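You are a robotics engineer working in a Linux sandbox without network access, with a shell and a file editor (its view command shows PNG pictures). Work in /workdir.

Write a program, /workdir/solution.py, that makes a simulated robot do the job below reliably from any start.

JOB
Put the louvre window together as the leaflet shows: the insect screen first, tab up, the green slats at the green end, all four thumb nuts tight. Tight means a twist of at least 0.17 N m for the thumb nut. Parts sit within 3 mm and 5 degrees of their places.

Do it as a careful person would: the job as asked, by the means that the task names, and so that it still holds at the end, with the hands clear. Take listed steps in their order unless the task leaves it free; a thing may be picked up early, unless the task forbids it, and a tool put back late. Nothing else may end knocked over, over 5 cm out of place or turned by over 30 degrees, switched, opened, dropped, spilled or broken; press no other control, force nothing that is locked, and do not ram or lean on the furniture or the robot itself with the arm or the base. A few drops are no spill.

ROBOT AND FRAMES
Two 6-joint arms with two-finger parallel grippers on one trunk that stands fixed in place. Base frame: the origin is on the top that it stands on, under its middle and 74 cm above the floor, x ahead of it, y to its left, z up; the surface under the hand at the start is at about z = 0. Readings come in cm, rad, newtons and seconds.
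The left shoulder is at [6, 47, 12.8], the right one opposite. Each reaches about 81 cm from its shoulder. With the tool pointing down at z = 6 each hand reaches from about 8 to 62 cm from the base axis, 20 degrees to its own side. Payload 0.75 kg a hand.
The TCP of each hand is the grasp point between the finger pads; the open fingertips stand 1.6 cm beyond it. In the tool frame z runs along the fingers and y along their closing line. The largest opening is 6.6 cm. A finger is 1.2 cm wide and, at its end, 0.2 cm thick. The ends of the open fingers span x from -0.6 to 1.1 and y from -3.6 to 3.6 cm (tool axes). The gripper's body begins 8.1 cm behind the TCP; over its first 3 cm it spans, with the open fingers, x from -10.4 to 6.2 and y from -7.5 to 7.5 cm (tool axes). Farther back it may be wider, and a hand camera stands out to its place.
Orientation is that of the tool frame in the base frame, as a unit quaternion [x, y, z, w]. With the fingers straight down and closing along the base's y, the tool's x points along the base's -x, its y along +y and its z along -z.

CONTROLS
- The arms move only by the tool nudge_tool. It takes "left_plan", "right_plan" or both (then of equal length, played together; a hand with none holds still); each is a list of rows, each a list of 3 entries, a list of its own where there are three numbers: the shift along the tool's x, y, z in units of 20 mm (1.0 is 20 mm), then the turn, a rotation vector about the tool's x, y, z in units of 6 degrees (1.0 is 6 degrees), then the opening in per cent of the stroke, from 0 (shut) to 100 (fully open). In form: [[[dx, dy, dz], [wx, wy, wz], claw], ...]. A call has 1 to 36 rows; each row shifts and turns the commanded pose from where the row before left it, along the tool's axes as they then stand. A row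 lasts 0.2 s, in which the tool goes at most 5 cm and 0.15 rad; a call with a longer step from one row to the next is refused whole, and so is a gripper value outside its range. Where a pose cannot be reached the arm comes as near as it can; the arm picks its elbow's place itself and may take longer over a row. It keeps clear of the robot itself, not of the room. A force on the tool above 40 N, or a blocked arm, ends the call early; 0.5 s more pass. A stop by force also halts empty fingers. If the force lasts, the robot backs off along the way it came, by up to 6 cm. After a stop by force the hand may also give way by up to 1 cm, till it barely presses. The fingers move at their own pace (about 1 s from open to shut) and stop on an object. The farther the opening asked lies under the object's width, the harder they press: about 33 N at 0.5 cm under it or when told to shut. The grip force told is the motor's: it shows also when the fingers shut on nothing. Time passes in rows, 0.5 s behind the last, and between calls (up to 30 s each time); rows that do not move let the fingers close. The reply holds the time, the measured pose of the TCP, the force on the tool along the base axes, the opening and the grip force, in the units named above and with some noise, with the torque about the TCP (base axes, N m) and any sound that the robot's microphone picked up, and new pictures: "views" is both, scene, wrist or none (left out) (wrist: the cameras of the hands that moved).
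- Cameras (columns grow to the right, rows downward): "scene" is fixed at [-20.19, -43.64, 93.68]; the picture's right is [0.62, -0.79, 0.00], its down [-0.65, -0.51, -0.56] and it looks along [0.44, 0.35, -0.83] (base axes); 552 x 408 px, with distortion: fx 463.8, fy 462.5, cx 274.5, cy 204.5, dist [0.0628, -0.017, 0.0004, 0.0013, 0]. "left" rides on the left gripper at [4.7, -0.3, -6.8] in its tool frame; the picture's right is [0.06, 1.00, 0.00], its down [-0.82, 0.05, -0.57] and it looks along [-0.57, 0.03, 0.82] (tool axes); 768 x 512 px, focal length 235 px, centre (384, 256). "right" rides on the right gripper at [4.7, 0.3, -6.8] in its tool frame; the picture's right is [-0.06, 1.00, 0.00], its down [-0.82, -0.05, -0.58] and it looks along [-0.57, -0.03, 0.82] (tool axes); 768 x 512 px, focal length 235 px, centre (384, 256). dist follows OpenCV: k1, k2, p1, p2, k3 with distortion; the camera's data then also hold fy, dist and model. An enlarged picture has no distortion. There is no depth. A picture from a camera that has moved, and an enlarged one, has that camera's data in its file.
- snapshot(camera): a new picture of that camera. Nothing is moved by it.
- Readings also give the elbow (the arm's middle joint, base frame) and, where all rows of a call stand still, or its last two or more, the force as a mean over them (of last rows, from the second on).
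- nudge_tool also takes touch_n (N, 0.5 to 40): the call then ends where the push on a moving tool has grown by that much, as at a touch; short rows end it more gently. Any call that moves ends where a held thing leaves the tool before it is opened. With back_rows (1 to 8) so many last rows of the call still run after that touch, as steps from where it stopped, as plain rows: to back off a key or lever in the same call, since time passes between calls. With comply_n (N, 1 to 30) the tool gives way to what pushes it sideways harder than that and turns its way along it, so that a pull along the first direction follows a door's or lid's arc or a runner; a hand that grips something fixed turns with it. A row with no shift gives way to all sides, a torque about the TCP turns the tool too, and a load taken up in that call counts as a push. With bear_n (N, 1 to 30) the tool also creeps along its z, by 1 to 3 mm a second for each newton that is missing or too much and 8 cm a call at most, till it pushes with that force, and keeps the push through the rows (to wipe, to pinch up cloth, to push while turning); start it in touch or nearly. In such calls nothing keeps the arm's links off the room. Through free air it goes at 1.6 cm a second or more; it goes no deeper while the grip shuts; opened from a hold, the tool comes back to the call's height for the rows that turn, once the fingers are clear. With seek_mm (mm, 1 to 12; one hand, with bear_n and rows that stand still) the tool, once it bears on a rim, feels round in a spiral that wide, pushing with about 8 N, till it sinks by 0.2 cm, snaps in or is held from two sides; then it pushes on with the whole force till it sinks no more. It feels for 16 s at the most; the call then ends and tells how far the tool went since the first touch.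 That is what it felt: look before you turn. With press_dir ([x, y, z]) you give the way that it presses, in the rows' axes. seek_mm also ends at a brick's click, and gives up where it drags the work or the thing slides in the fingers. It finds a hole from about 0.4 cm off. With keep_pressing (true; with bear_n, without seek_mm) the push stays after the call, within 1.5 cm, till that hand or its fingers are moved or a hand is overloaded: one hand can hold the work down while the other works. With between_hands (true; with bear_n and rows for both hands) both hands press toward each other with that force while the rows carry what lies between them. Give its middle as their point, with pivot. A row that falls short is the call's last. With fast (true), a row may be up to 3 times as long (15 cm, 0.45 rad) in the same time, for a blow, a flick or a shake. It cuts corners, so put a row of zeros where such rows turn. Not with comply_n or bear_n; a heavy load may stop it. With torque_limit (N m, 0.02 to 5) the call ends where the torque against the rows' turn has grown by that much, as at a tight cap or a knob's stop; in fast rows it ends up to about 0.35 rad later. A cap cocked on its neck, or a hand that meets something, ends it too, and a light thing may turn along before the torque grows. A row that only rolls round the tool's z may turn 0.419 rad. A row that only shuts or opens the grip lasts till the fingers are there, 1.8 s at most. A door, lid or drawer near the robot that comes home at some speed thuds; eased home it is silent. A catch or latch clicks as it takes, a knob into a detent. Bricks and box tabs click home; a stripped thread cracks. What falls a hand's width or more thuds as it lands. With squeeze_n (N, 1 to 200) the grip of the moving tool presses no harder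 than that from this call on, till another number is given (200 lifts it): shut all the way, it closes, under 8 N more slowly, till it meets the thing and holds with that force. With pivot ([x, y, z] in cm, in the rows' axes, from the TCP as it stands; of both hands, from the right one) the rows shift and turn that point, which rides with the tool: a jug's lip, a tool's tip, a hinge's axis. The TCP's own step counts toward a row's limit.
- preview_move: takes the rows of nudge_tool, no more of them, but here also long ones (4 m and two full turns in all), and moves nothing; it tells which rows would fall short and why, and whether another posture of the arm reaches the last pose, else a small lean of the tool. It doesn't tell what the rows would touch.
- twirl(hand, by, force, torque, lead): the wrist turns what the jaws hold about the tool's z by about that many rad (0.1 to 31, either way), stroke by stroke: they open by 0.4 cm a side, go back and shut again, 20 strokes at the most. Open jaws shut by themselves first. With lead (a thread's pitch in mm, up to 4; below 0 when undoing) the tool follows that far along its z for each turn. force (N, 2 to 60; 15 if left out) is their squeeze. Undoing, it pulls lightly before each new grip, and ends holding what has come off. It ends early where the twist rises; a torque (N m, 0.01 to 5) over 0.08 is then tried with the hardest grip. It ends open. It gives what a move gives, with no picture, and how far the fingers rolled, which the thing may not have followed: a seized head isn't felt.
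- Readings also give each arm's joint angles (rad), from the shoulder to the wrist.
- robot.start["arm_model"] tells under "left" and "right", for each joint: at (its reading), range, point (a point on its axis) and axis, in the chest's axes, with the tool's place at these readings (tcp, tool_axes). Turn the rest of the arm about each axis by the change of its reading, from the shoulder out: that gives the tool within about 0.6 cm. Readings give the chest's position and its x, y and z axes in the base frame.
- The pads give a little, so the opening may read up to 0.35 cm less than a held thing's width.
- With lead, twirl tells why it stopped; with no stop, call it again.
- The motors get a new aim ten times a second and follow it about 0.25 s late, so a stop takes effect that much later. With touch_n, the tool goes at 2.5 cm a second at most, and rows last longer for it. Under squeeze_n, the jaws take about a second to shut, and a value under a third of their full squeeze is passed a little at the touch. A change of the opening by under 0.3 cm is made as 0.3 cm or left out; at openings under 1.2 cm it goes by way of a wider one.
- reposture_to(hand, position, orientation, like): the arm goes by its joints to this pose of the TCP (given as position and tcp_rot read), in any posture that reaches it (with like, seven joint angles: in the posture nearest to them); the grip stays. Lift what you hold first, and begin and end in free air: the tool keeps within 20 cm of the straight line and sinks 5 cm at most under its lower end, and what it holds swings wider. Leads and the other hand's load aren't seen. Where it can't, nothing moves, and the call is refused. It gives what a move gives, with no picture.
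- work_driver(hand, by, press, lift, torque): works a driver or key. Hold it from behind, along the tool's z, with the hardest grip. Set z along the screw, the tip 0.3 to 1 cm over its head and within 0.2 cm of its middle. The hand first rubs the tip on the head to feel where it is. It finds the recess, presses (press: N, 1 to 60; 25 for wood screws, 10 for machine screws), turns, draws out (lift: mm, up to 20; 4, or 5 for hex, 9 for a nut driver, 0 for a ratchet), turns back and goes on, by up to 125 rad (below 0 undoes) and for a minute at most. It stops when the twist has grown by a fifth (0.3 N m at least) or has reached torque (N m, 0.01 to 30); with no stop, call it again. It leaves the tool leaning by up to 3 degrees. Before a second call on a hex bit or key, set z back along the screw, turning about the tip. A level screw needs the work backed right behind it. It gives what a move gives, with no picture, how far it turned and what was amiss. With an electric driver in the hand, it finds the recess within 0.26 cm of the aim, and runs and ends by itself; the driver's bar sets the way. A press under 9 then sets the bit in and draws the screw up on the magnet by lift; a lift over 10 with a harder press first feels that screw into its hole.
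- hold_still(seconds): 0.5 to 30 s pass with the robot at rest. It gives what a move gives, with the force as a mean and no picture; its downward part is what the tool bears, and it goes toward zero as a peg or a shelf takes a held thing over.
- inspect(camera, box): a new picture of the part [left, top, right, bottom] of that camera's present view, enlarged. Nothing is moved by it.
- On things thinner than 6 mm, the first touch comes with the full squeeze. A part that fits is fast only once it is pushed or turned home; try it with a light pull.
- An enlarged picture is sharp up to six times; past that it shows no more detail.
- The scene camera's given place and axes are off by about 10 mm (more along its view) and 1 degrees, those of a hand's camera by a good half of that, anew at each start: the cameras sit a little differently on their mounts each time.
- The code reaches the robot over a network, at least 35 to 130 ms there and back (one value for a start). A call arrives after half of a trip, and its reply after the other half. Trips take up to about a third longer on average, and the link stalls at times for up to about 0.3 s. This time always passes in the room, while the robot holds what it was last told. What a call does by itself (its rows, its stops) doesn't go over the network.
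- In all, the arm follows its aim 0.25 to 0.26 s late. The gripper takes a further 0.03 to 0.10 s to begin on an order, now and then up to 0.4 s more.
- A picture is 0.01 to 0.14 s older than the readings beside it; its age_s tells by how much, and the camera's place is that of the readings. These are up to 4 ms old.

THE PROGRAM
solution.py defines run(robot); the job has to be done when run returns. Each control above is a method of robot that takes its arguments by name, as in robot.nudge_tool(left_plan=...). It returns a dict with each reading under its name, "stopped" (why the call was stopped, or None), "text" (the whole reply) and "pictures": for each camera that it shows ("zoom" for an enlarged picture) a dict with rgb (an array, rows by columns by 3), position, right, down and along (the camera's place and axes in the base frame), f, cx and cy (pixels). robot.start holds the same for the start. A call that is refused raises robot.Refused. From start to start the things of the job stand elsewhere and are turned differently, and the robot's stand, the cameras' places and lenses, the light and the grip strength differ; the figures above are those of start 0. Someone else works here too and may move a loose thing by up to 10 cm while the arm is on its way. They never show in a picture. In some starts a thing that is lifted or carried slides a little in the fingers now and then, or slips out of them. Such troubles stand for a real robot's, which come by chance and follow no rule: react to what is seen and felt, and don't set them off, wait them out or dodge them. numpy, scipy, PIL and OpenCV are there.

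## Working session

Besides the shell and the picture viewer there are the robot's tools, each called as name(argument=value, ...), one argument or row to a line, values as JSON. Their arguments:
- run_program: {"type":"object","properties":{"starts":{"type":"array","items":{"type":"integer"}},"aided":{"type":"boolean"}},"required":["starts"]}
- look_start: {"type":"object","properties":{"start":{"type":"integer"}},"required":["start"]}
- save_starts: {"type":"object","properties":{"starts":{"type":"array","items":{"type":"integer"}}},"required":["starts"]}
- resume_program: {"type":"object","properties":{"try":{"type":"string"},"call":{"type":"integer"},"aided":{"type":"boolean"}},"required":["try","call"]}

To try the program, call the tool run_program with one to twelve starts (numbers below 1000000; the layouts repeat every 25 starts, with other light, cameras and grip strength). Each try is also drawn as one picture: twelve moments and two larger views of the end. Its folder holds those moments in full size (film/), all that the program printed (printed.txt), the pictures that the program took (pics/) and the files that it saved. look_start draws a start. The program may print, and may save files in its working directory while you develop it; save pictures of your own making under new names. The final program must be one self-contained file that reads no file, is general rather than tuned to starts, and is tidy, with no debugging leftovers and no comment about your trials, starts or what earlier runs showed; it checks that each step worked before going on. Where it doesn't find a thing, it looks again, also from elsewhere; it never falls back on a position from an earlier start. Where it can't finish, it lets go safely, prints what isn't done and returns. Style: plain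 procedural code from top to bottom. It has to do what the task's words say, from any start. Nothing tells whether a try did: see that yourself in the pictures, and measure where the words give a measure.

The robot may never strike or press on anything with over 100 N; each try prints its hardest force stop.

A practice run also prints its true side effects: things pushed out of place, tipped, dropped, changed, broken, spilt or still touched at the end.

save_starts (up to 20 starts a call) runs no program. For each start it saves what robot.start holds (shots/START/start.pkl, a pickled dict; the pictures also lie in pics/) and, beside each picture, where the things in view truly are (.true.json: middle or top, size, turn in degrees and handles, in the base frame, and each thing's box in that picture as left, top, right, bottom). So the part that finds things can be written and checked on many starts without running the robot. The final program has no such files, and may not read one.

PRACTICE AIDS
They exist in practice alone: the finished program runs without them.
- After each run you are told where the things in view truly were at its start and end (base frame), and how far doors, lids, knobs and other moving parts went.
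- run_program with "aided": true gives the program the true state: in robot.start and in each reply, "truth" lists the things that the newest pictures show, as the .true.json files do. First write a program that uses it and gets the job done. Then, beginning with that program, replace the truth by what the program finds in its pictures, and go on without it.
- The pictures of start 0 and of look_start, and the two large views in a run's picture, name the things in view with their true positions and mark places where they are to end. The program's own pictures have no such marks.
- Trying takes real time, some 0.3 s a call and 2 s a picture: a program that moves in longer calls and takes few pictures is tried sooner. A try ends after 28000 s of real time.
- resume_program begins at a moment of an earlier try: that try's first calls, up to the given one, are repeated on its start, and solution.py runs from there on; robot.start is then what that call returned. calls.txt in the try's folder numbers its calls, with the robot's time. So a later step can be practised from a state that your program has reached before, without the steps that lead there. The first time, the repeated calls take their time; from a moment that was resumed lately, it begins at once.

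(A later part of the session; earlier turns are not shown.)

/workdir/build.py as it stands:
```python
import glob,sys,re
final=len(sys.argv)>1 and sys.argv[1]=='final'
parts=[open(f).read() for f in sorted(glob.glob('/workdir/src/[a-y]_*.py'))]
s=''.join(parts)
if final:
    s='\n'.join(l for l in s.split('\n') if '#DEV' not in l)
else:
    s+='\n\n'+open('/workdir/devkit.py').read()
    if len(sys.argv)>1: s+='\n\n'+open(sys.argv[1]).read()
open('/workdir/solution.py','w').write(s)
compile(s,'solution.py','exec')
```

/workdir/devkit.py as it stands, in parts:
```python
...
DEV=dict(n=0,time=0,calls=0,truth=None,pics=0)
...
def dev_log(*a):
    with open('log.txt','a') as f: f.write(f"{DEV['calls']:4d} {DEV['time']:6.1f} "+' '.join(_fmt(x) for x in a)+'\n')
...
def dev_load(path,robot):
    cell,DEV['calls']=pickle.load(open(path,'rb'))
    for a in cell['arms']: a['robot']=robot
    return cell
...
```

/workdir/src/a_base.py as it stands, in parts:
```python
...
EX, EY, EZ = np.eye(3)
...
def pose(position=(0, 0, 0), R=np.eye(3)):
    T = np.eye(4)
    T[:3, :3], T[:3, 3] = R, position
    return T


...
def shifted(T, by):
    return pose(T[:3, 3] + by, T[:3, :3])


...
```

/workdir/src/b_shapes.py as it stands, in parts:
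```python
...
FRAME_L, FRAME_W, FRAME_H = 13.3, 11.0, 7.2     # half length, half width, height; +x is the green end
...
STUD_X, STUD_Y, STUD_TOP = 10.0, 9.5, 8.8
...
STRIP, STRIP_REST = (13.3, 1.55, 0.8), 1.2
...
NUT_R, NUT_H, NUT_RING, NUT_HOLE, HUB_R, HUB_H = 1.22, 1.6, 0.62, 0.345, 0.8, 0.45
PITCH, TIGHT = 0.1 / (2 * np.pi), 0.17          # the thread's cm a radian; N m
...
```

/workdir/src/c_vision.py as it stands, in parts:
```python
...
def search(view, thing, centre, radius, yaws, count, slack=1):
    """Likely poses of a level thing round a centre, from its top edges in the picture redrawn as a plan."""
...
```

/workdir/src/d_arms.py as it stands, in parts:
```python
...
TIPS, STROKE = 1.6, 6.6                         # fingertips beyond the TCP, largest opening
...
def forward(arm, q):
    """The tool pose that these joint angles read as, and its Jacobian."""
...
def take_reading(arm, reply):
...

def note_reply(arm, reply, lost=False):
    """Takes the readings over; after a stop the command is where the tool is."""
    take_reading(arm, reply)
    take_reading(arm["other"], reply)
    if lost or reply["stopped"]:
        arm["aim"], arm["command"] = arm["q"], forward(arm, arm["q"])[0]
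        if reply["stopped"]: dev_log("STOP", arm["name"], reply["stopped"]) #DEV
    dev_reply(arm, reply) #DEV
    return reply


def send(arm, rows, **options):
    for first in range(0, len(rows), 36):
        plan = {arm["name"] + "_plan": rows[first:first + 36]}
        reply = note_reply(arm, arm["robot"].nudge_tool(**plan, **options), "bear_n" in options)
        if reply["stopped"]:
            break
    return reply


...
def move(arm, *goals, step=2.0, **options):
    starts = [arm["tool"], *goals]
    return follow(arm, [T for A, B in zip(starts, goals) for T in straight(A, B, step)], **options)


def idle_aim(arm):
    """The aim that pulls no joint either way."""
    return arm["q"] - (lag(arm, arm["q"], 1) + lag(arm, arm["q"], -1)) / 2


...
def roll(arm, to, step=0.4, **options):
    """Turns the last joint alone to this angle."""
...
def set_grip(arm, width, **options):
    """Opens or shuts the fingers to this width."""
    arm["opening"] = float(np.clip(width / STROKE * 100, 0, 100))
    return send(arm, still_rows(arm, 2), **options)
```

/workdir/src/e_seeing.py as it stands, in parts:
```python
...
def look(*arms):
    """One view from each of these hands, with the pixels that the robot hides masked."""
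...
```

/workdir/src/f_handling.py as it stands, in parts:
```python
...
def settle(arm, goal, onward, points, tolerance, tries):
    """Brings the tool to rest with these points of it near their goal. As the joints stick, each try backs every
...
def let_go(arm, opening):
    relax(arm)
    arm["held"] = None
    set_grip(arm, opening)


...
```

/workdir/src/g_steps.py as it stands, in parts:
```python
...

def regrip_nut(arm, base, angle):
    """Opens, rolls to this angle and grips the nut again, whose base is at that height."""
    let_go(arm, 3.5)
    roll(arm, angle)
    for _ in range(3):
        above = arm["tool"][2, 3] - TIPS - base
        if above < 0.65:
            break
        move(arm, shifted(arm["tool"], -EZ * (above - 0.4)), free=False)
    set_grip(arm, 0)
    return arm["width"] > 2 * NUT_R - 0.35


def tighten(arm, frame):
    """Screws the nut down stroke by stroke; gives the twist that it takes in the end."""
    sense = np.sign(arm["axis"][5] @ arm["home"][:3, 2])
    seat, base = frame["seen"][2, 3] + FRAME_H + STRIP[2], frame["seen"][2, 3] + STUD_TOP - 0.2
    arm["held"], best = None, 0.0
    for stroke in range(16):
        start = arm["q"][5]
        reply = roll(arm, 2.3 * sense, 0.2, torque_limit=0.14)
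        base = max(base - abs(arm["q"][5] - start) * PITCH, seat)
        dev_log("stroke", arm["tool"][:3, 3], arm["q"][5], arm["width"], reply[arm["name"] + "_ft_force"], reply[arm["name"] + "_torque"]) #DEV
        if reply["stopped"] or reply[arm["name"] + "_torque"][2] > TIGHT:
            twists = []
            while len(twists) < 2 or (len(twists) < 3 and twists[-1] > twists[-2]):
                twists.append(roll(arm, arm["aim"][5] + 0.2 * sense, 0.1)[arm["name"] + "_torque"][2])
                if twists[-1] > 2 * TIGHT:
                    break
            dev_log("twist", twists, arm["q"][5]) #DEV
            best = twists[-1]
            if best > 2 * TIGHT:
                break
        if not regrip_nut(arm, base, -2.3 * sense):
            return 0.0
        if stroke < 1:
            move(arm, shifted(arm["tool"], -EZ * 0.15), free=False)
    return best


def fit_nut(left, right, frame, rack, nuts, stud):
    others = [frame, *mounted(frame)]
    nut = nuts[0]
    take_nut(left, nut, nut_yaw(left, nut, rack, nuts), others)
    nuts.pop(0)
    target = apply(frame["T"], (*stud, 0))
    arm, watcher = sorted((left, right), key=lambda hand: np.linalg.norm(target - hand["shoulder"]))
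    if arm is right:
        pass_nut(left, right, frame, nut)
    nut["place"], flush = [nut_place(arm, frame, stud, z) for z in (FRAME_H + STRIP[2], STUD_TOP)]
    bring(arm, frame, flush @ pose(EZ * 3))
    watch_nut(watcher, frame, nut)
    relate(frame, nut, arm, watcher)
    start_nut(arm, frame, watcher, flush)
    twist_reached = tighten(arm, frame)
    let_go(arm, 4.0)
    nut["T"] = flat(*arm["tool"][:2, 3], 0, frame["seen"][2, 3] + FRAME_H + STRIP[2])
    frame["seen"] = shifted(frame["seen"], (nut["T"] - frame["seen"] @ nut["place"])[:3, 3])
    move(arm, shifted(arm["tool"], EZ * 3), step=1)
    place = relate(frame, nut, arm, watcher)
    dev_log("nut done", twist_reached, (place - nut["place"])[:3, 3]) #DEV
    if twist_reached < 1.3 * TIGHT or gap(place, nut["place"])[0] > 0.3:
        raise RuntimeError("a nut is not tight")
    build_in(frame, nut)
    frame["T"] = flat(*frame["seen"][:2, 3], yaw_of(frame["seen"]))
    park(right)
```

```bash
cd /workdir && cat > rp.py <<'E'
import sys,re
run,a,b=sys.argv[1],int(sys.argv[2]),int(sys.argv[3])
for l in open(f'/workdir/runs/{run}/replies.txt'):
    m=re.match(r'--- (\d+) (\w+)',l)
    if not m or not a<=int(m[1])<=b: continue
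    g=lambda k:(re.search(k+r': ([^|]*)',l) or [0,''])[1].strip()
    ex=[p.strip() for p in l.split('|') if not re.match(r'\s*(---.*time|left_|right_|left joints|right joints)',p)]
    print(m[1],m[2][0],g('time'),g('_position'),'F',g('_ft_force'),'T',g('_torque'),'w',g('_width'),g('angles'),' '.join(ex)[:200])
E
python3 rp.py 029_start0 355 378
```

```text
355 l 734.0 [33.87, 3.84, 10.17] F [0.0, -1.9, 0.3] T [0.28, -0.11, 0.01] w 2.34 [0.984, 0.536, 0.0, 1.218, 0.035, 1.314, -2.286] 
356 l 735.2 [33.83, 3.81, 10.18] F [0.1, -1.5, -0.2] T [0.09, -0.03, 0.03] w 3.53 [0.984, 0.536, 0.0, 1.218, 0.038, 1.314, -2.286] 
357 l 738.2 [33.81, 3.85, 10.22] F [-1.8, 1.9, -0.8] T [-0.1, -0.08, 0.0] w 3.53 [0.984, 0.536, 0.0, 1.218, 0.037, 1.318, 2.293] 
358 l 739.4 [33.79, 3.82, 10.23] F [0.6, -2.4, 0.0] T [0.13, -0.02, -0.06] w 2.38 [0.984, 0.536, 0.0, 1.218, 0.04, 1.318, 2.302] 
359 l 744.7 [33.8, 3.85, 10.25] F [-0.5, 0.3, -0.2] T [0.34, -0.02, 0.05] w 2.38 [0.984, 0.536, 0.0, 1.215, 0.037, 1.321, -2.285] 
360 l 745.5 [33.8, 3.85, 10.25] F [-2.1, 2.4, -1.4] T [0.2, -0.2, 0.03] w 2.38 [0.984, 0.536, 0.0, 1.215, 0.037, 1.321, -2.288] 
361 l 746.7 [33.76, 3.81, 10.28] F [-1.2, 1.2, -0.7] T [0.02, -0.02, 0.0] w 3.46 [0.984, 0.536, 0.0, 1.215, 0.04, 1.321, -2.285] 
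362 l 749.8 [33.84, 3.79, 10.39] F [0.3, -1.3, 0.0] T [0.04, 0.04, 0.01] w 3.46 [0.984, 0.536, 0.0, 1.21, 0.037, 1.325, 2.302] 
363 l 751.0 [33.76, 3.8, 10.41] F [-0.4, 1.9, -0.3] T [-0.11, -0.04, -0.02] w 2.38 [0.986, 0.536, 0.0, 1.21, 0.038, 1.326, 2.306] 
364 l 756.1 [33.83, 3.87, 10.43] F [-0.1, 0.0, 0.2] T [-0.15, -0.08, -0.15] w 2.38 [0.984, 0.536, 0.0, 1.21, 0.038, 1.33, -1.728] stopped in row 21 (left hand): the torque grew by the amount asked; the commanded pose is now the measured one
365 l 757.3 [33.83, 3.87, 10.42] F [0.7, -1.8, 2.4] T [0.2, 0.1, 0.26] w 2.38 [0.984, 0.536, 0.0, 1.21, 0.037, 1.328, -1.892] 
366 l 758.5 [33.87, 3.87, 10.44] F [1.1, -0.2, 1.0] T [0.07, 0.05, 0.21] w 2.34 [0.983, 0.536, 0.0, 1.21, 0.037, 1.328, -2.094] 
367 l 759.3 [33.88, 3.88, 10.46] F [-0.2, -0.2, -5.1] T [0.12, -0.14, -0.06] w 2.34 [0.983, 0.536, 0.0, 1.21, 0.035, 1.33, -2.098] 
368 l 760.5 [33.87, 3.88, 10.48] F [-0.4, -0.9, -2.7] T [-0.03, 0.0, 0.01] w 3.53 [0.983, 0.536, 0.0, 1.208, 0.037, 1.33, -2.084] 
369 l 763.3 [33.94, 3.76, 10.81] F [-0.2, 0.8, -2.1] T [-0.07, -0.06, -0.02] w 3.53 [0.983, 0.534, 0.0, 1.201, 0.037, 1.333, 2.3] 
370 l 764.3 [34.04, 3.59, 10.7] F [0.3, -1.1, 1.6] T [0.09, 0.1, -0.01] w 3.53 [0.983, 0.534, 0.0, 1.204, 0.037, 1.318, 2.311] 
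371 l 765.3 [34.14, 3.51, 10.61] F [1.0, -1.1, 1.2] T [0.08, 0.11, 0.03] w 3.53 [0.983, 0.534, 0.0, 1.206, 0.035, 1.309, 2.318] 
372 l 766.4 [34.16, 3.36, 10.56] F [1.5, -2.9, 0.8] T [0.08, 0.05, -0.01] w 3.53 [0.983, 0.534, 0.0, 1.21, 0.038, 1.299, 2.32] 
373 l 767.8 [33.75, 3.24, 10.49] F [-2.6, -1.8, 4.0] T [0.13, 0.07, 0.0] w 2.2 [0.99, 0.534, 0.0, 1.211, 0.044, 1.302, 2.327] 
374 l 768.7 [33.68, 3.05, 10.53] F [2.1, -3.9, -1.1] T [-0.06, 0.01, -0.27] w 2.09 [0.993, 0.532, 0.0, 1.213, 0.045, 1.295, 2.285] stopped in row 2 (left hand): the torque grew by the amount asked; the commanded pose is now the measured one
375 l 769.9 [33.55, 3.02, 10.53] F [-3.6, -0.3, 3.4] T [-0.03, 0.06, 0.45] w 2.05 [0.993, 0.534, 0.0, 1.213, 0.049, 1.297, 2.149] 
376 l 770.7 [33.55, 3.02, 10.55] F [2.2, -4.3, -6.2] T [0.06, 0.02, -0.32] w 2.05 [0.993, 0.532, 0.0, 1.213, 0.049, 1.297, 2.149] 
377 l 772.1 [33.53, 3.02, 10.59] F [1.7, -2.6, -1.5] T [-0.03, -0.03, 0.03] w 4.03 [0.993, 0.532, 0.0, 1.213, 0.049, 1.297, 2.162] 
378 l 773.5 [33.54, 3.06, 14.87] F [0.0, -0.4, -3.1] T [-0.11, -0.05, -0.01] w 4.03 [0.993, 0.494, 0.0, 1.134, 0.049, 1.391, 2.189] 
```

```bash
cd /workdir && python3 - <<'E'
p='src/g_steps.py';s=open(p).read()
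a=s.index("def regrip_nut(");b=s.index("def tighten(")
s=s[:a]+'''def regrip_nut(arm, base, angle):
    """Opens, rolls back to this angle and grips the nut again, whose base is at that height."""
    centre = np.append(arm["tool"][:2, 3], base + TIPS + 0.3)
    let_go(arm, 4.0)
    roll(arm, angle)
    if np.abs(arm["tool"][:3, 3] - centre).max() > 0.22:
        settle(arm, pose(centre, arm["tool"][:3, :3]), -0.5 * EZ, np.zeros((1, 3)), (0.15, 0.15, 0.2), 4)
    set_grip(arm, 0)
    return arm["width"] > 2 * NUT_R - 0.25


'''+s[b:]
open(p,'w').write(s)
E
cat > x7.py <<'E'
def nutyaw(arm):
    look(arm)
    t=[t for t in DEV['truth'] if 'nut' in t['name'] and t['centre'][2]>5]
    f=[t for t in DEV['truth'] if 'frame' in t['name']]
    return [(k['yaw'],k['centre'][2]) for k in t],[k['yaw'] for k in f]
tighten0=tighten
def tighten(arm, frame):
    dev_log('twist done',tighten0(arm,frame),nutyaw(arm))
    seat=frame["seen"][2, 3] + FRAME_H + STRIP[2]
    for step,dz,ang in [(0.1,0.6,0),(0.1,0.3,0),(0.1,0,0),(0.1,-0.2,0),(0.1,0,1),(0.1,0,2),(0.1,0,-1),(0.1,0,0.3),(0.05,0,0),(0.2,0,0),(0.4,0,0),(0.4,0.6,0)]:
        regrip_nut(arm,seat+dz,ang)
        y=nutyaw(arm);q=arm['q'][5]
        twists=[]
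        for _ in range(3):
            r=roll(arm, arm["aim"][5] -max(0.2,step),step); twists.append(r[arm["name"] + "_torque"][2])
        dev_log("twist",step,ang,'above',arm['tool'][2,3]-TIPS-seat, twists, arm['width'],r['left_ft_force'],y,nutyaw(arm),[l for l in r['text'].split('\n') if 'sound' in l or 'hear' in l])
    raise RuntimeError('x')
def run(robot):
    cell=dev_load('/workdir/runs/026_start0/state_nut0.pkl',robot)
    left,right=cell['arms'];frame=cell['frame']
    try: fit_nut(left,right,frame,cell['rack'],cell['nuts'],(-STUD_X,STUD_Y))
    except RuntimeError as e: print(e)
E
python3 build.py x7.py
```

```text
(no output)
```

resume_program(
  try="026_start0",
  call=303,
  aided=true,
)

```text
start 0: the program ran to its end; ended at 951 s after 208 calls; force stops 0; side effects: none; picture: runs/030_start0/film.png
truly, at the start (base frame, cm): louvre frame middle [33.8, -4.6, 4.4], turned -90.0 degrees; insect screen middle [32.8, -26.6, 1.0], turned -87.0 degrees; white slat middle [19.1, 20.6, 3.3], turned -93.0 degrees; white slat middle [27.5, 20.2, 3.3], turned -93.0 degrees; white slat middle [31.7, 20.0, 3.3], turned -93.0 degrees; white slat middle [40.1, 19.6, 3.3], turned -93.0 degrees; green slat middle [23.3, 20.4, 3.3], turned -93.0 degrees; green slat middle [35.9, 19.8, 3.3], turned -93.0 degrees; cover strip middle [33.5, -40.0, 1.6], turned -96.0 degrees; cover strip middle [32.9, -46.2, 1.6], turned -96.0 degrees; thumb nut middle [11.8, 23.3, 0.8], turned -134.0 degrees; thumb nut middle [38.9, 38.7, 0.8], turned -74.0 degrees; thumb nut middle [33.8, 36.3, 0.8], turned -80.0 degrees; thumb nut middle [50.6, 24.6, 0.8], turned -155.0 degrees; slat board middle [29.6, 20.1, 0.9], turned -93.0 degrees; leaflet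 middle [62.9, -14.0, 13.3], turned -93.0 degrees
truly, at the end (base frame, cm): louvre frame middle [25.3, -6.3, 4.4], turned 178.0 degrees; insect screen middle [25.5, -6.4, 1.5], turned 179.0 degrees; white slat middle [25.3, -8.2, 4.8], turned -2.0 degrees; white slat middle [25.3, -4.3, 4.8], turned -2.0 degrees; white slat middle [25.6, -0.4, 4.8], turned -2.0 degrees; white slat middle [25.5, 3.5, 4.8], turned -2.0 degrees; green slat middle [25.0, -16.0, 4.8], turned -2.0 degrees; green slat middle [25.2, -12.1, 4.8], turned -2.0 degrees; cover strip middle [34.9, -6.5, 7.6], turned -2.0 degrees; cover strip middle [16.0, -6.0, 7.6], turned -2.0 degrees; thumb nut middle [11.8, 23.3, 0.8], turned -134.0 degrees; thumb nut middle [38.9, 38.7, 0.8], turned -74.0 degrees; thumb nut middle [35.1, 3.5, 8.8], turned 151.0 degrees; thumb nut middle [50.6, 24.6, 0.8], turned -155.0 degrees; slat board middle [29.6, 20.1, 0.9], turned -93.0 degrees; leaflet middle [62.9, -14.0, 13.3], turned -93.0 degrees
x
```

```bash
cd /workdir && grep -E "stroke|twist|STOP" runs/030_start0/log.txt | cut -c1-200; grep -c settle runs/030_start0/log.txt
```

```text
 322  662.2 stroke [33.75 5.09 10.50] -2.29 2.38 (-1.00 2.80 13.80) (0.25 0.16 0.09)
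 330  678.0 stroke [33.71 5.17 10.24] -2.30 2.30 (1.60 -2.10 3.50) (0.26 0.19 0.04)
 335  689.7 stroke [33.77 5.24 10.37] -2.29 2.34 (1.00 -3.20 0.10) (0.08 0.14 0.04)
 342  704.8 stroke [33.60 5.30 10.44] -2.29 2.38 (-2.00 0.50 -0.10) (0.30 0.16 0.04)
 349  720.0 stroke [33.64 5.30 10.13] -2.30 2.38 (-0.50 0.30 0.20) (0.12 0.02 0.06)
 354  731.5 stroke [33.60 5.34 10.15] -2.29 2.30 (-1.80 0.50 0.10) (0.18 0.08 0.02)
 359  743.1 stroke [33.60 5.36 10.22] -2.29 2.30 (-0.30 0.90 0.30) (0.17 0.15 0.02)
 366  757.9 stroke [33.38 5.47 9.85] -2.29 2.38 (-4.10 3.30 -0.80) (0.10 0.11 0.01)
 370  764.3 STOP left stopped in row 22 (left hand): the torque grew by the amount asked; the commanded pose is now the measured one
 371  769.5 stroke [33.42 5.50 9.95] -1.92 2.34 (0.70 -0.60 1.30) (-0.05 -0.15 -0.19)
 373  771.8 twist (0.29 0.41) -2.27
 374  772.6 twist done 0.41 (((-170.00 8.80)) (-177.00))
 388  793.9 twist 0.10 0 above 0.99 (0.35 0.53 0.42) 2.38 (1.10 1.10 0.70) (((-170.00 8.80)) (-177.00)) (((180.00 8.80)) (-178.00)) ()
 399  806.6 twist 0.10 0 above 0.86 (0.25 0.25 0.21) 2.09 (2.10 2.00 -0.50) (((180.00 8.80)) (-178.00)) (((175.00 8.80)) (-179.00)) ()
 413  827.1 twist 0.10 0 above 1.72 (-0.01 0.01 0.02) 0.00 (0.80 -2.20 5.90) (((175.00 8.80)) (-179.00)) (((175.00 8.80)) (-179.00)) ()
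 426  845.1 twist 0.10 0 above 0.13 (0.19 0.20 0.19) 2.20 (-1.60 5.40 4.30) (((175.00 8.80)) (-179.00)) (((154.00 8.80)) (-179.00)) ()
 435  855.0 twist 0.10 1 above 0.23 (0.25 0.48 0.26) 2.30 (-4.70 3.60 4.70) (((156.00 8.80)) (-178.00)) (((155.00 8.80)) (-178.00)) ()
 444  864.2 twist 0.10 2 above 0.24 (0.34 0.33 0.33) 2.23 (-4.60 3.80 0.60) (((156.00 8.80)) (-177.00)) (((156.00 8.80)) (-177.00)) ()
 453  874.3 twist 0.10 -1 above 0.24 (0.23 0.45 0.24) 2.30 (-4.50 3.00 8.50) (((156.00 8.80)) (-177.00)) (((156.00 8.80)) (-177.00)) ()
 467  895.0 twist 0.10 0.30 above 0.20 (0.45 0.35 0.39) 2.30 (3.90 4.30 2.40) (((156.00 8.80)) (-177.00)) (((154.00 8.80)) (-178.00)) ()
 481  916.6 twist 0.05 0 above 0.22 (0.33 0.09 0.30) 1.94 (1.70 5.90 0.90) (((154.00 8.80)) (-178.00)) (((153.00 8.80)) (-179.00)) ()
 488  923.4 STOP left stopped in row 2 (left hand): the held thing left the tool; the commanded pose is now the measured one
 490  925.6 twist 0.20 0 above 0.25 (-0.15 0.06 -0.02) 0.00 (2.10 -2.20 1.10) (((153.00 8.80)) (-179.00)) (((152.00 8.80)) (-180.00)) ()
 499  934.9 twist 0.40 0 above 0.26 (0.04 0.02 0.00) 0.00 (1.90 1.00 0.40) (((152.00 8.80)) (180.00)) (((152.00 8.80)) (180.00)) ()
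 511  951.0 twist 0.40 0 above 0.81 (0.00 -0.01 0.00) 0.00 (-1.00 1.50 -1.20) (((151.00 8.80)) (178.00)) (((151.00 8.80)) (178.00)) ()
29
```

```bash
cd /workdir && grep -c -i -E "crack|click|thud|heard|micro" runs/030_start0/replies.txt; python3 rp.py 030_start0 374 436 | cut -c1-170
```

```text
0
374 l 772.6 [33.57, 4.0, 10.14] F [-0.1, -1.4, 0.1] T [0.2, -0.02, 0.28] w 2.3 [0.99, 0.536, 0.0, 1.218, 0.028, 1.33, -2.285] 
375 l 773.7 [33.54, 4.03, 10.26] F [-0.2, 2.4, -8.1] T [-0.06, 0.04, -0.2] w 2.3 [0.99, 0.536, 0.0, 1.215, 0.028, 1.337, -2.278] 
376 l 774.9 [33.6, 3.97, 10.36] F [-0.8, -0.1, -1.7] T [0.08, 0.0, -0.04] w 4.03 [0.99, 0.536, 0.0, 1.211, 0.028, 1.337, -2.264] 
377 l 776.7 [33.67, 3.77, 10.68] F [2.9, -5.0, -0.1] T [0.08, 0.03, 0.01] w 4.03 [0.99, 0.534, 0.0, 1.204, 0.03, 1.337, 0.009] 
378 l 779.3 [33.63, 3.81, 11.83] F [-0.2, 0.2, 1.1] T [0.09, 0.09, -0.01] w 4.03 [0.99, 0.508, 0.0, 1.21, 0.031, 1.333, 0.03] 
379 l 781.9 [33.61, 3.84, 11.28] F [-0.7, 0.0, 1.3] T [0.1, 0.07, 0.03] w 4.03 [0.991, 0.518, 0.0, 1.211, 0.03, 1.333, 0.026] 
380 l 784.5 [33.56, 4.07, 10.94] F [0.7, -0.6, 2.1] T [0.12, 0.03, 0.0] w 4.03 [0.99, 0.517, 0.0, 1.223, 0.028, 1.328, 0.017] 
381 l 787.1 [33.58, 3.98, 10.65] F [-1.4, 2.7, 0.4] T [-0.06, -0.03, -0.01] w 4.03 [0.99, 0.525, 0.0, 1.22, 0.031, 1.33, 0.012] 
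382 l 787.9 [33.53, 3.95, 10.68] F [0.9, -1.6, 0.0] T [0.03, -0.01, 0.02] w 4.03 [0.99, 0.525, 0.0, 1.22, 0.033, 1.33, 0.012] 
383 l 789.3 [33.58, 3.99, 10.69] F [1.4, -0.9, 0.0] T [-0.04, 0.09, -0.01] w 2.38 [0.99, 0.525, 0.0, 1.22, 0.03, 1.33, 0.014] 
384 l 790.1 [33.58, 3.99, 10.69] F [1.1, -0.1, -0.5] T [-0.09, 0.05, 0.03] w 2.38 [0.99, 0.525, 0.0, 1.22, 0.03, 1.33, 0.014] 
385 l 791.1 [33.59, 3.96, 10.7] F [-0.2, -1.0, 0.2] T [0.06, -0.07, 0.35] w 2.34 [0.99, 0.524, 0.0, 1.22, 0.031, 1.328, -0.154] 
386 l 792.1 [33.56, 4.01, 10.69] F [-0.8, -0.3, 0.1] T [0.04, -0.18, 0.53] w 2.34 [0.988, 0.524, 0.0, 1.22, 0.031, 1.33, -0.344] 
387 l 793.1 [33.65, 4.1, 10.71] F [1.1, 1.1, 0.7] T [0.09, 0.12, 0.42] w 2.38 [0.986, 0.524, 0.0, 1.22, 0.031, 1.332, -0.548] 
388 l 793.9 [33.65, 4.1, 10.71] F [0.0, 0.8, 0.3] T [0.1, 0.24, 0.33] w 2.38 [0.986, 0.524, 0.0, 1.22, 0.031, 1.332, -0.555] 
389 l 794.8 [33.65, 4.11, 10.71] F [1.0, -0.5, 0.0] T [0.05, 0.07, -0.06] w 2.38 [0.986, 0.524, 0.0, 1.222, 0.031, 1.332, -0.555] 
390 l 796.0 [33.63, 4.11, 10.73] F [0.5, -1.8, -1.4] T [0.07, -0.01, -0.02] w 3.96 [0.986, 0.524, 0.0, 1.222, 0.033, 1.332, -0.552] 
391 l 797.0 [33.64, 4.12, 10.76] F [-0.8, 0.0, -0.4] T [-0.04, -0.03, -0.01] w 3.96 [0.984, 0.524, 0.0, 1.222, 0.033, 1.332, 0.009] 
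392 l 799.6 [33.6, 4.19, 10.51] F [-1.2, 0.5, 0.6] T [0.12, 0.03, -0.04] w 3.96 [0.984, 0.52, 0.0, 1.232, 0.035, 1.321, 0.012] 
393 l 800.4 [33.6, 4.23, 10.58] F [0.7, -1.3, -0.1] T [0.08, 0.0, -0.02] w 3.96 [0.984, 0.52, 0.0, 1.23, 0.035, 1.326, 0.012] 
394 l 802.0 [33.54, 4.11, 10.61] F [1.7, -2.5, 0.5] T [0.03, 0.07, -0.02] w 2.34 [0.988, 0.52, 0.0, 1.23, 0.033, 1.323, 0.014] 
395 l 802.8 [33.54, 4.11, 10.61] F [1.3, -2.8, 0.1] T [0.05, 0.03, -0.01] w 2.34 [0.988, 0.52, 0.0, 1.23, 0.031, 1.321, 0.014] 
396 l 803.8 [33.61, 4.27, 10.59] F [-2.0, 2.6, -1.2] T [-0.06, -0.19, 0.25] w 2.3 [0.986, 0.52, 0.0, 1.232, 0.031, 1.326, -0.164] 
397 l 804.8 [33.81, 4.34, 10.6] F [0.9, -2.0, -0.5] T [0.14, 0.07, 0.25] w 2.23 [0.981, 0.52, 0.0, 1.23, 0.031, 1.325, -0.363] 
398 l 805.8 [33.99, 4.47, 10.58] F [2.1, 2.0, -0.5] T [-0.06, 0.02, 0.21] w 2.09 [0.979, 0.52, 0.0, 1.232, 0.028, 1.325, -0.565] 
399 l 806.6 [34.0, 4.48, 10.58] F [1.5, 1.0, 0.2] T [0.1, -0.02, 0.15] w 2.09 [0.977, 0.52, 0.0, 1.232, 0.028, 1.325, -0.569] 
400 l 807.4 [34.0, 4.49, 10.58] F [2.0, -2.5, -0.4] T [0.19, -0.06, 0.0] w 2.09 [0.977, 0.52, 0.0, 1.232, 0.028, 1.325, -0.571] 
401 l 808.6 [34.04, 4.52, 10.6] F [1.8, -2.2, -0.7] T [0.04, 0.05, 0.02] w 3.96 [0.977, 0.518, 0.0, 1.232, 0.024, 1.325, -0.564] 
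402 l 809.6 [34.03, 4.42, 10.76] F [1.2, -2.8, -0.1] T [0.05, 0.07, -0.03] w 3.96 [0.977, 0.518, 0.0, 1.227, 0.03, 1.325, 0.01] 
403 l 812.2 [34.4, 4.6, 11.32] F [0.7, 6.0, 17.6] T [-0.04, 0.39, -0.08] w 3.92 [0.97, 0.503, 0.0, 1.234, 0.026, 1.314, 0.009] 
404 l 814.8 [34.41, 4.55, 11.31] F [1.9, 5.6, 22.6] T [0.01, 0.44, -0.13] w 3.92 [0.97, 0.503, 0.0, 1.237, 0.026, 1.309, -0.002] 
405 l 817.4 [34.38, 4.55, 11.32] F [2.9, 4.7, 24.1] T [-0.03, 0.42, -0.09] w 3.89 [0.972, 0.496, 0.0, 1.248, 0.026, 1.297, 0.01] 
406 l 820.0 [34.38, 4.52, 11.32] F [5.1, 2.8, 23.4] T [-0.05, 0.36, -0.09] w 3.89 [0.972, 0.503, 0.0, 1.237, 0.026, 1.309, 0.012] 
407 l 820.9 [34.41, 4.57, 11.39] F [1.7, 4.6, 2.3] T [-0.12, -0.03, 0.01] w 3.92 [0.972, 0.499, 0.0, 1.241, 0.024, 1.307, 0.016] 
408 l 822.5 [34.34, 4.46, 11.46] F [3.3, -0.1, 5.2] T [0.16, 0.06, 0.0] w 0.0 [0.974, 0.497, 0.0, 1.241, 0.024, 1.304, 0.016] 
409 l 823.3 [34.33, 4.46, 11.46] F [3.6, -1.1, 4.4] T [0.19, 0.06, -0.03] w 0.0 [0.974, 0.497, 0.0, 1.241, 0.024, 1.304, 0.016] 
410 l 824.3 [34.04, 4.35, 11.47] F [1.3, 0.7, 7.1] T [0.16, 0.07, -0.01] w 0.0 [0.979, 0.497, 0.0, 1.241, 0.028, 1.307, -0.173] 
411 l 825.3 [33.94, 4.29, 11.48] F [1.1, -1.8, 5.6] T [0.18, 0.09, 0.01] w 0.0 [0.979, 0.497, 0.0, 1.241, 0.03, 1.307, -0.372] 
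412 l 826.3 [33.88, 4.24, 11.48] F [0.8, -2.2, 5.9] T [0.19, 0.07, 0.02] w 0.0 [0.981, 0.496, 0.0, 1.243, 0.033, 1.306, -0.574] 
413 l 827.1 [33.88, 4.24, 11.48] F [1.2, -2.3, 4.8] T [0.12, 0.09, 0.04] w 0.0 [0.981, 0.496, 0.0, 1.243, 0.033, 1.306, -0.576] 
414 l 827.9 [33.88, 4.22, 11.48] F [3.8, -0.4, 8.1] T [0.25, 0.12, -0.02] w 0.0 [0.981, 0.496, 0.0, 1.243, 0.031, 1.306, -0.574] 
415 l 829.5 [33.26, 3.91, 11.51] F [0.5, -0.5, -0.6] T [0.06, 0.11, 0.01] w 4.0 [0.993, 0.492, 0.0, 1.25, 0.038, 1.3, -0.562] 
416 l 830.5 [33.35, 3.98, 11.5] F [-2.3, 1.8, 0.1] T [-0.07, -0.1, 0.0] w 4.0 [0.99, 0.49, 0.0, 1.25, 0.038, 1.3, 0.005] 
417 l 833.1 [33.66, 4.3, 9.9] F [1.7, 1.9, 16.9] T [0.5, -0.09, 0.1] w 4.03 [0.983, 0.501, 0.0, 1.288, 0.038, 1.255, 0.002] 
418 l 835.7 [33.49, 4.18, 9.93] F [-0.1, 2.8, 14.0] T [0.42, -0.12, 0.07] w 4.03 [0.984, 0.499, 0.0, 1.292, 0.042, 1.251, -0.007] 
419 l 838.3 [33.8, 4.1, 9.92] F [0.3, 1.5, 16.1] T [0.51, -0.18, 0.08] w 4.0 [0.981, 0.504, 0.0, 1.281, 0.04, 1.251, -0.007] 
420 l 839.1 [33.81, 4.11, 9.95] F [1.5, 0.4, 6.7] T [0.21, -0.05, 0.05] w 4.0 [0.981, 0.504, 0.0, 1.283, 0.038, 1.251, -0.009] 
421 l 840.3 [33.72, 4.05, 9.98] F [0.8, -0.9, 3.2] T [0.12, -0.14, -0.1] w 2.3 [0.983, 0.503, 0.0, 1.283, 0.042, 1.25, -0.012] 
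422 l 841.1 [33.72, 4.06, 9.98] F [0.9, -0.6, 3.6] T [0.24, -0.17, -0.04] w 2.3 [0.983, 0.503, 0.0, 1.283, 0.042, 1.25, -0.012] 
423 l 842.1 [33.78, 4.12, 9.96] F [2.0, 0.1, 0.3] T [0.17, 0.15, 0.19] w 2.27 [0.979, 0.503, 0.0, 1.285, 0.044, 1.248, -0.187] 
424 l 843.3 [33.87, 4.16, 9.95] F [2.5, -0.8, -0.6] T [0.2, -0.21, 0.2] w 2.27 [0.979, 0.501, 0.0, 1.288, 0.04, 1.244, -0.384] 
425 l 844.3 [34.02, 4.3, 9.91] F [-1.6, 5.4, 4.3] T [-0.06, 0.15, 0.19] w 2.2 [0.977, 0.499, 0.0, 1.29, 0.037, 1.244, -0.586] 
426 l 845.1 [34.02, 4.3, 9.92] F [-1.2, 6.4, 0.0] T [-0.08, -0.25, 0.2] w 2.2 [0.977, 0.501, 0.0, 1.288, 0.037, 1.244, -0.592] 
427 l 845.9 [34.03, 4.31, 9.92] F [-0.6, 4.3, 2.0] T [0.02, 0.04, 0.0] w 2.2 [0.977, 0.501, 0.0, 1.288, 0.037, 1.244, -0.592] 
428 l 847.1 [33.83, 4.19, 9.93] F [-0.5, -0.2, -0.5] T [0.09, 0.05, 0.0] w 4.0 [0.979, 0.501, 0.0, 1.288, 0.04, 1.246, -0.59] 
429 l 848.9 [34.04, 4.16, 10.01] F [1.0, 0.0, 2.2] T [0.01, 0.0, -0.02] w 3.96 [0.977, 0.501, 0.0, 1.286, 0.04, 1.241, 1.012] 
430 l 850.2 [33.86, 3.85, 10.03] F [4.1, -5.9, 2.8] T [0.22, 0.13, -0.04] w 2.41 [0.983, 0.501, 0.0, 1.286, 0.04, 1.232, 1.025] 
431 l 851.0 [33.86, 3.85, 10.03] F [4.3, -6.4, 3.8] T [0.24, 0.13, 0.05] w 2.41 [0.983, 0.501, 0.0, 1.286, 0.04, 1.232, 1.025] 
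432 l 852.1 [33.72, 3.87, 10.02] F [0.5, -2.8, -0.7] T [0.13, -0.07, 0.25] w 2.34 [0.983, 0.499, 0.0, 1.286, 0.044, 1.237, 0.843] 
433 l 853.2 [33.66, 3.92, 10.01] F [-2.1, 0.9, 2.5] T [0.16, 0.01, 0.48] w 2.34 [0.983, 0.499, 0.0, 1.288, 0.045, 1.239, 0.656] 
434 l 854.2 [33.53, 4.03, 10.0] F [-4.7, 3.6, 4.7] T [0.1, -0.03, 0.26] w 2.3 [0.984, 0.499, 0.0, 1.288, 0.045, 1.248, 0.45] 
435 l 855.0 [33.53, 4.04, 10.0] F [-1.6, 0.1, 3.3] T [0.13, 0.13, 0.22] w 2.27 [0.984, 0.499, 0.0, 1.288, 0.045, 1.248, 0.443] 
436 l 855.8 [33.53, 4.03, 10.01] F [-0.3, 5.2, -0.9] T [-0.26, 0.04, 0.02] w 2.27 [0.984, 0.499, 0.0, 1.288, 0.045, 1.248, 0.443] 
```

```bash
cd /workdir && python3 - <<'E'
p='src/d_arms.py';s=open(p).read()
s=s.replace('''def note_reply(arm, reply, lost=False):
    """Takes the readings over; after a stop the command is where the tool is."""
    take_reading(arm, reply)
    take_reading(arm["other"], reply)
    if lost or reply["stopped"]:
        arm["aim"], arm["command"] = arm["q"], forward(arm, arm["q"])[0]
        if reply["stopped"]: dev_log("STOP", arm["name"], reply["stopped"]) #DEV
''','''def note_reply(arm, reply):
    """Takes the readings over; after a stop the arm holds still where it is."""
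    take_reading(arm, reply)
    take_reading(arm["other"], reply)
    if reply["stopped"]:
        arm["aim"] = idle_aim(arm)
        arm["command"] = forward(arm, arm["aim"])[0]
        dev_log("STOP", arm["name"], reply["stopped"]) #DEV
''')
s=s.replace('''arm["robot"].nudge_tool(**plan, **options), "bear_n" in options)''','''arm["robot"].nudge_tool(**plan, **options))''')
open(p,'w').write(s)
p='src/g_steps.py';s=open(p).read()
a=s.index("def regrip_nut(");b=s.index("def fit_nut(")
s=s[:a]+'''def regrip_nut(arm, base, angle):
    """Opens, rolls back to this angle and grips the nut again, whose base is at that height. An odd number of
    quarter turns between two grips keeps the hand centred on it."""
    centre = np.append(arm["tool"][:2, 3], base + TIPS + 0.4)
    let_go(arm, 4.8)
    roll(arm, angle)
    if np.abs(arm["tool"][:3, 3] - centre).max() > 0.25:
        settle(arm, pose(centre, arm["tool"][:3, :3]), -0.5 * EZ, np.zeros((1, 3)), (0.15, 0.15, 0.2), 4)
    set_grip(arm, 0)
    return arm["width"] > 2 * NUT_R - 0.25


def tighten(arm, frame):
    """Screws the nut down stroke by stroke; gives the twist that it takes in the end."""
    sense, torque = np.sign(arm["axis"][5] @ arm["home"][:3, 2]), arm["name"] + "_torque"
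    seat, base = frame["seen"][2, 3] + FRAME_H + STRIP[2], frame["seen"][2, 3] + STUD_TOP - 0.2
    arm["held"] = None
    for stroke in range(14):
        start = arm["q"][5]
        reply = roll(arm, 2.3 * sense, 0.2, torque_limit=0.14)
        base = max(base - abs(arm["q"][5] - start) * PITCH, seat)
        dev_log("stroke", arm["tool"][:3, 3], arm["q"][5], arm["width"], reply[arm["name"] + "_ft_force"], reply[torque]) #DEV
        if reply["stopped"] or reply[torque][2] > TIGHT:
            break
        if not regrip_nut(arm, base, -2.3 * sense):
            return 0.0
        if stroke < 1:
            move(arm, shifted(arm["tool"], -EZ * 0.15), free=False)
    twists = []
    for _ in range(4):
        for _ in range(2):
            twists.append(roll(arm, arm["aim"][5] + 0.2 * sense, 0.1)[torque][2])
            dev_log("twist", twists, arm["tool"][:3, 3], arm["q"][5], arm["width"]) #DEV
            if twists[-1] > 2 * TIGHT:
                return twists[-1]
        if not regrip_nut(arm, base, arm["q"][5] - np.copysign(np.pi / 2, arm["q"][5])):
            break
    return max(twists)


'''+s[b:]
open(p,'w').write(s)
E
python3 build.py x8.py
```

```text
(no output)
```

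resume_program(
  try="026_start0",
  call=303,
  aided=true,
)

```text
start 0: the program ran to its end; ended at 1236 s after 290 calls; force stops 0; side effects: louvre nut0 is still touched; picture: runs/031_start0/film.png
truly, at the start (base frame, cm): louvre frame middle [33.8, -4.6, 4.4], turned -90.0 degrees; insect screen middle [32.8, -26.6, 1.0], turned -87.0 degrees; white slat middle [19.1, 20.6, 3.3], turned -93.0 degrees; white slat middle [27.5, 20.2, 3.3], turned -93.0 degrees; white slat middle [31.7, 20.0, 3.3], turned -93.0 degrees; white slat middle [40.1, 19.6, 3.3], turned -93.0 degrees; green slat middle [23.3, 20.4, 3.3], turned -93.0 degrees; green slat middle [35.9, 19.8, 3.3], turned -93.0 degrees; cover strip middle [33.5, -40.0, 1.6], turned -96.0 degrees; cover strip middle [32.9, -46.2, 1.6], turned -96.0 degrees; thumb nut middle [11.8, 23.3, 0.8], turned -134.0 degrees; thumb nut middle [38.9, 38.7, 0.8], turned -74.0 degrees; thumb nut middle [33.8, 36.3, 0.8], turned -80.0 degrees; thumb nut middle [50.6, 24.6, 0.8], turned -155.0 degrees; slat board middle [29.6, 20.1, 0.9], turned -93.0 degrees; leaflet middle [62.9, -14.0, 13.3], turned -93.0 degrees
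truly, at the end (base frame, cm): louvre frame middle [24.9, -5.3, 4.4], turned -178.0 degrees; insect screen middle [25.0, -5.4, 1.5], turned -178.0 degrees; white slat middle [24.9, -7.2, 4.8], turned 2.0 degrees; white slat middle [24.7, -3.3, 4.8], turned 2.0 degrees; white slat middle [24.7, 0.6, 4.8], turned 2.0 degrees; white slat middle [24.5, 4.5, 4.8], turned 2.0 degrees; green slat middle [25.2, -15.0, 4.8], turned 2.0 degrees; green slat middle [25.1, -11.1, 4.8], turned 2.0 degrees; cover strip middle [34.4, -4.9, 7.6], turned 2.0 degrees; cover strip middle [15.5, -5.6, 7.6], turned 2.0 degrees; thumb nut middle [15.3, 4.5, 12.5], turned -144.0 degrees; thumb nut middle [15.8, -15.7, 8.8], turned -163.0 degrees; thumb nut middle [34.0, 5.0, 8.8], turned -170.0 degrees; slat board middle [29.6, 20.1, 0.9], turned -93.0 degrees; strip rest middle [33.2, -43.1, 0.6], turned -96.0 degrees; leaflet middle [62.9, -14.0, 13.3], turned -93.0 degrees
the nut is not where it should be
entered 0 gripped 6 started 4 left 1 |  384  788.1 nut done 0.45 [0.06 0.07 0.04] ;  483 1004.0 nut done 0.35 [0.03 -0.10 0.02] ;  577 1201.0 nut done 0.42 [0.03 -0.01 0.01]
```

```bash
cd /workdir && grep -v settle runs/031_start0/log.txt | cut -c1-210;  grep -c settle runs/031_start0/log.txt
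```

```text
 303    0.0 SAVED nut0
 306  630.9 spot nut ((0.87 56 [32.74 36.57] 0.00) (0.87 56 [32.74 36.57] 0.00))
 309  635.4 spot nut ((0.79 56 [32.78 36.57] 0.00))
 310  636.9 gripped nut 2.38 [-0.00 -0.04 -0.11]
 316  651.0 relate nut ((0.81 487) (0.68 70)) off place [0.01 0.07 3.73] [0.41 1.55 -0.39] grip [-0.01 0.01 2.13] [-0.41 -1.12 -0.00] frame [24.66 -5.40 -0.12] [-0.16 -0.03 -88.05]
 320  656.9 relate nut ((0.81 432) (0.82 76)) off place [0.10 0.06 0.61] [0.54 1.01 -0.08] grip [-0.04 0.01 2.14] [-0.42 -1.01 -0.00] frame [24.57 -5.41 -0.10] [-0.37 0.04 -87.95]
 320  656.9 started [0.10 0.06 -0.19] (-0.80 1.80 15.50)
 321  659.5 stroke [33.74 5.08 10.52] -2.29 2.38 (-3.30 5.50 8.50) (0.10 0.16 -0.01)
 330  678.4 stroke [33.74 5.19 10.28] -2.29 2.30 (1.60 -4.10 1.00) (0.16 0.19 0.04)
 335  690.3 stroke [33.72 5.24 10.42] -2.29 2.34 (-1.20 -0.30 1.30) (0.06 0.05 0.04)
 340  702.1 stroke [33.56 5.30 10.52] -2.29 2.38 (-2.20 2.10 -0.70) (0.23 0.04 0.01)
 347  717.5 stroke [33.45 5.43 10.20] -2.29 2.38 (-0.50 -1.20 -0.40) (0.34 0.07 0.02)
 354  732.7 stroke [33.46 5.47 10.29] -2.29 2.30 (-1.00 0.70 -1.00) (0.37 0.03 0.02)
 359  744.6 stroke [33.47 5.48 10.35] -2.29 2.30 (0.30 -0.70 0.30) (0.35 -0.01 0.03)
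 366  760.0 stroke [33.42 5.48 10.10] -2.29 2.38 (-1.80 1.80 -0.50) (0.29 0.01 0.04)
 372  770.0 STOP left stopped in row 22 (left hand): the torque grew by the amount asked; the commanded pose is now the measured one
 373  775.0 stroke [33.37 5.54 10.00] -1.81 2.38 (0.90 -0.70 1.70) (-0.14 -0.06 -0.21)
 374  776.2 twist (0.21) [33.39 5.55 10.00] -1.97 2.38
 375  777.6 twist (0.21 0.31) [33.39 5.54 10.00] -2.16 2.30
 380  783.9 twist (0.21 0.31 0.45) [33.36 5.61 10.03] -0.73 2.34
 384  788.1 relate nut ((0.79 500) (0.82 110)) off place [0.08 0.05 0.04] [0.85 0.54 65.03] grip [-0.14 0.15 4.95] [-0.65 -0.22 -0.00] frame [24.35 -5.11 -0.05] [-0.40 -0.05 -86.45]
 384  788.1 nut done 0.45 [0.06 0.07 0.04]
 386  794.6 SAVED nut1
 389  802.0 spot nut ((0.91 56 [37.81 39.11] 0.00) (0.91 56 [37.81 39.11] 0.00))
 393  809.3 spot nut ((0.83 56 [37.83 39.10] 0.00))
 394  810.8 gripped nut 2.38 [0.02 0.07 -0.15]
 400  827.3 relate nut ((0.80 529) (0.59 78)) off place [-0.15 -0.31 2.98] [0.16 1.63 0.07] grip [-0.01 0.01 2.12] [-0.22 -1.04 -0.00] frame [24.50 -5.19 -0.08] [-0.42 0.05 -86.57]
 411  847.5 spot nut ((0.90 56 [14.84 -1.59] 0.00) (0.90 56 [14.85 -1.59] 0.00))
 416  857.2 spot nut ((0.83 56 [14.91 -1.56] 0.00))
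 417  858.7 gripped nut 2.38 [0.15 0.07 -0.05]
 423  870.8 relate nut ((0.72 587) (0.71 77)) off place [-0.27 -0.04 4.06] [-1.15 -0.39 0.36] grip [-0.13 -0.01 1.99] [1.70 -0.07 0.01] frame [24.61 -5.03 -0.22] [-0.49 0.06 -86.81]
 427  876.7 relate nut ((0.74 539) (0.74 76)) off place [0.02 0.14 0.81] [-1.17 -0.02 -0.06] grip [-0.10 -0.00 1.98] [1.96 -0.13 0.01] frame [24.69 -5.06 -0.21] [-0.55 -0.12 -86.89]
 427  876.7 started [0.02 0.14 0.01] (-0.90 -0.20 18.90)
 429  879.1 relate nut ((0.72 576) (0.73 77)) off place [0.06 0.10 2.27] [-1.43 -0.05 -0.05] grip [-0.08 0.00 1.96] [0.19 -0.15 0.00] frame [24.65 -5.00 -0.20] [-0.51 -0.06 -86.77]
 434  887.6 relate nut ((0.73 543) (0.74 76)) off place [-0.09 -0.10 0.62] [-1.40 0.13 0.15] grip [-0.04 0.00 1.98] [1.12 0.03 0.01] frame [24.73 -4.99 -0.18] [-0.35 0.01 -86.85]
 434  887.6 started [-0.09 -0.10 -0.18] (-3.40 -5.00 16.10)
 435  892.5 stroke [15.75 -15.68 10.37] 2.29 2.38 (-1.60 -2.40 10.60) (-0.18 -0.10 0.11)
 441  905.3 stroke [15.70 -15.63 10.21] 2.29 2.30 (-0.50 -2.40 8.70) (-0.10 -0.04 0.06)
 446  919.5 stroke [15.69 -15.65 10.20] 2.29 2.30 (-0.20 -1.40 -0.30) (-0.03 -0.15 0.02)
 451  931.8 stroke [15.69 -15.66 10.20] 2.29 2.34 (0.30 0.40 1.70) (-0.13 -0.10 0.01)
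 456  945.3 stroke [15.69 -15.66 10.22] 2.29 2.38 (0.80 -0.60 0.90) (-0.11 -0.14 0.01)
 461  959.1 stroke [15.69 -15.67 10.24] 2.29 2.38 (-0.30 -0.80 0.80) (-0.18 -0.07 0.04)
 468  975.3 stroke [15.67 -15.59 9.98] 2.29 2.38 (0.20 1.30 -0.50) (0.05 -0.17 0.03)
 473  987.9 stroke [15.71 -15.66 10.02] 2.29 2.30 (-1.00 -0.30 2.10) (-0.17 -0.12 0.03)
 477  994.5 STOP right stopped in row 15 (right hand): the torque grew by the amount asked; the commanded pose is now the measured one
 478  998.4 stroke [15.68 -15.68 10.05] 0.57 2.34 (-1.80 -1.60 2.80) (-0.21 -0.06 -0.16)
 479  999.6 twist (0.35) [15.67 -15.68 10.05] 0.72 2.34
 483 1004.0 relate nut ((0.75 492) (0.78 110)) off place [-0.10 -0.03 0.02] [-0.26 0.76 -3.25] grip [-0.06 -0.13 4.87] [0.40 -0.92 -0.03] frame [24.71 -5.01 -0.11] [-0.22 0.04 -86.73]
 483 1004.0 nut done 0.35 [0.03 -0.10 0.02]
 485 1009.5 SAVED nut2
 488 1017.4 spot nut ((0.82 56 [49.73 25.22] 0.00) (0.82 56 [49.73 25.22] 0.00))
 492 1024.9 spot nut ((0.73 56 [49.76 25.20] 0.00))
 493 1026.3 gripped nut 2.38 [-0.01 -0.04 -0.05]
 499 1042.2 relate nut ((0.80 506) (0.53 79)) off place [0.05 0.22 3.11] [1.12 2.64 0.09] grip [0.02 0.00 2.05] [-0.86 -2.36 -0.01] frame [24.55 -5.15 -0.09] [-0.28 -0.05 -86.65]
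 499 1042.2 relate nut ((0.80 506) (0.55 79)) off place [0.02 0.20 3.12] [0.43 3.44 0.14] grip [0.04 -0.02 2.04] [-0.17 -3.16 -0.06] frame [24.55 -5.15 -0.09] [-0.29 -0.05 -86.65]
 510 1062.5 spot nut ((0.84 56 [14.97 -1.50] 0.00) (0.84 56 [14.97 -1.50] 0.00))
 514 1069.5 spot nut ((0.74 56 [15.02 -1.48] 0.00))
 515 1070.8 gripped nut 2.38 [0.08 -0.05 0.01]
 521 1082.9 relate nut ((0.72 547) (0.66 82)) off place [0.23 -0.15 3.75] [-1.75 0.09 0.02] grip [-0.06 -0.00 1.93] [1.87 0.00 0.00] frame [24.57 -4.92 -0.04] [0.01 -0.18 -86.83]
 525 1088.5 relate nut ((0.71 510) (0.75 81)) off place [0.07 -0.10 0.60] [-1.58 -0.08 0.07] grip [-0.03 -0.01 1.94] [1.36 -0.01 0.00] frame [24.62 -4.90 -0.01] [-0.06 -0.11 -86.83]
 525 1088.5 started [0.07 -0.10 -0.20] (0.30 -1.60 12.80)
 526 1092.6 stroke [34.72 -14.62 10.46] 2.29 2.38 (-0.80 -2.00 9.90) (-0.15 -0.13 0.06)
 532 1106.2 stroke [34.71 -14.65 10.41] 2.29 2.38 (-0.20 0.60 10.10) (-0.14 -0.08 0.03)
 537 1118.1 stroke [34.65 -14.62 10.45] 2.28 2.34 (-0.40 3.10 -0.30) (-0.10 -0.18 0.05)
 542 1129.9 stroke [34.61 -14.65 10.50] 2.29 2.30 (1.00 1.50 -0.90) (-0.07 -0.21 0.03)
 547 1142.0 stroke [34.61 -14.75 10.51] 2.29 2.38 (-1.70 -2.70 -0.20) (-0.05 -0.24 0.09)
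 554 1157.3 stroke [34.58 -14.78 10.26] 2.28 2.38 (-3.20 -1.70 0.80) (0.20 -0.24 0.02)
 559 1169.1 stroke [34.56 -14.80 10.29] 2.28 2.34 (-2.50 -1.30 0.00) (0.07 -0.24 0.07)
 566 1184.3 stroke [34.54 -14.82 10.03] 2.28 2.30 (-1.80 -0.90 1.20) (0.05 -0.25 0.04)
 570 1190.9 STOP right stopped in row 15 (right hand): the torque grew by the amount asked; the commanded pose is now the measured one
 571 1194.6 stroke [34.54 -14.82 10.11] 0.43 2.38 (0.10 -0.30 -0.20) (-0.01 -0.04 -0.18)
 572 1195.6 twist (0.34) [34.54 -14.82 10.11] 0.58 2.38
 573 1196.8 twist (0.34 0.42) [34.54 -14.82 10.11] 0.78 2.38
 577 1201.0 relate nut ((0.72 445) (0.71 106)) off place [-0.01 -0.03 0.01] [-0.05 1.76 -2.67] grip [-0.14 -0.02 4.82] [0.05 -1.78 -0.00] frame [24.61 -5.19 0.09] [0.01 0.05 -87.34]
 577 1201.0 nut done 0.42 [0.03 -0.01 0.01]
 579 1206.5 SAVED nut3
 582 1213.4 spot nut ((0.81 56 [10.96 23.08] 0.00) (0.81 56 [10.96 23.08] 0.00))
 586 1220.5 spot nut ((0.72 56 [10.95 23.07] 0.00))
 587 1221.9 gripped nut 2.38 [-0.02 -0.00 0.01]
 593 1235.6 relate nut ((0.78 470) (0.53 78)) off place [0.17 0.18 3.74] [2.56 0.81 0.02] grip [-0.00 0.02 2.03] [-1.76 -0.53 -0.00] frame [24.49 -5.32 -0.10] [-0.20 -0.38 -87.15]
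 593 1235.6 relate nut ((0.78 470) (0.54 78)) off place [0.16 0.18 3.73] [2.70 1.62 0.05] grip [0.00 -0.00 2.04] [-1.90 -1.33 -0.03] frame [24.49 -5.32 -0.10] [-0.20 -0.40 -87.14]
28
```

```bash
cd /workdir && python3 - <<'E'
import cv2,glob,numpy as np
out=[]
for pat in ['0593*','0499*']:
    f=sorted(glob.glob(f'/workdir/runs/031_start0/o/{pat}.jpg'))[0]
    out.append(cv2.imread(f))
cv2.imwrite('/workdir/v/a.png',np.vstack(out))
E
```

```text
(no output)
```

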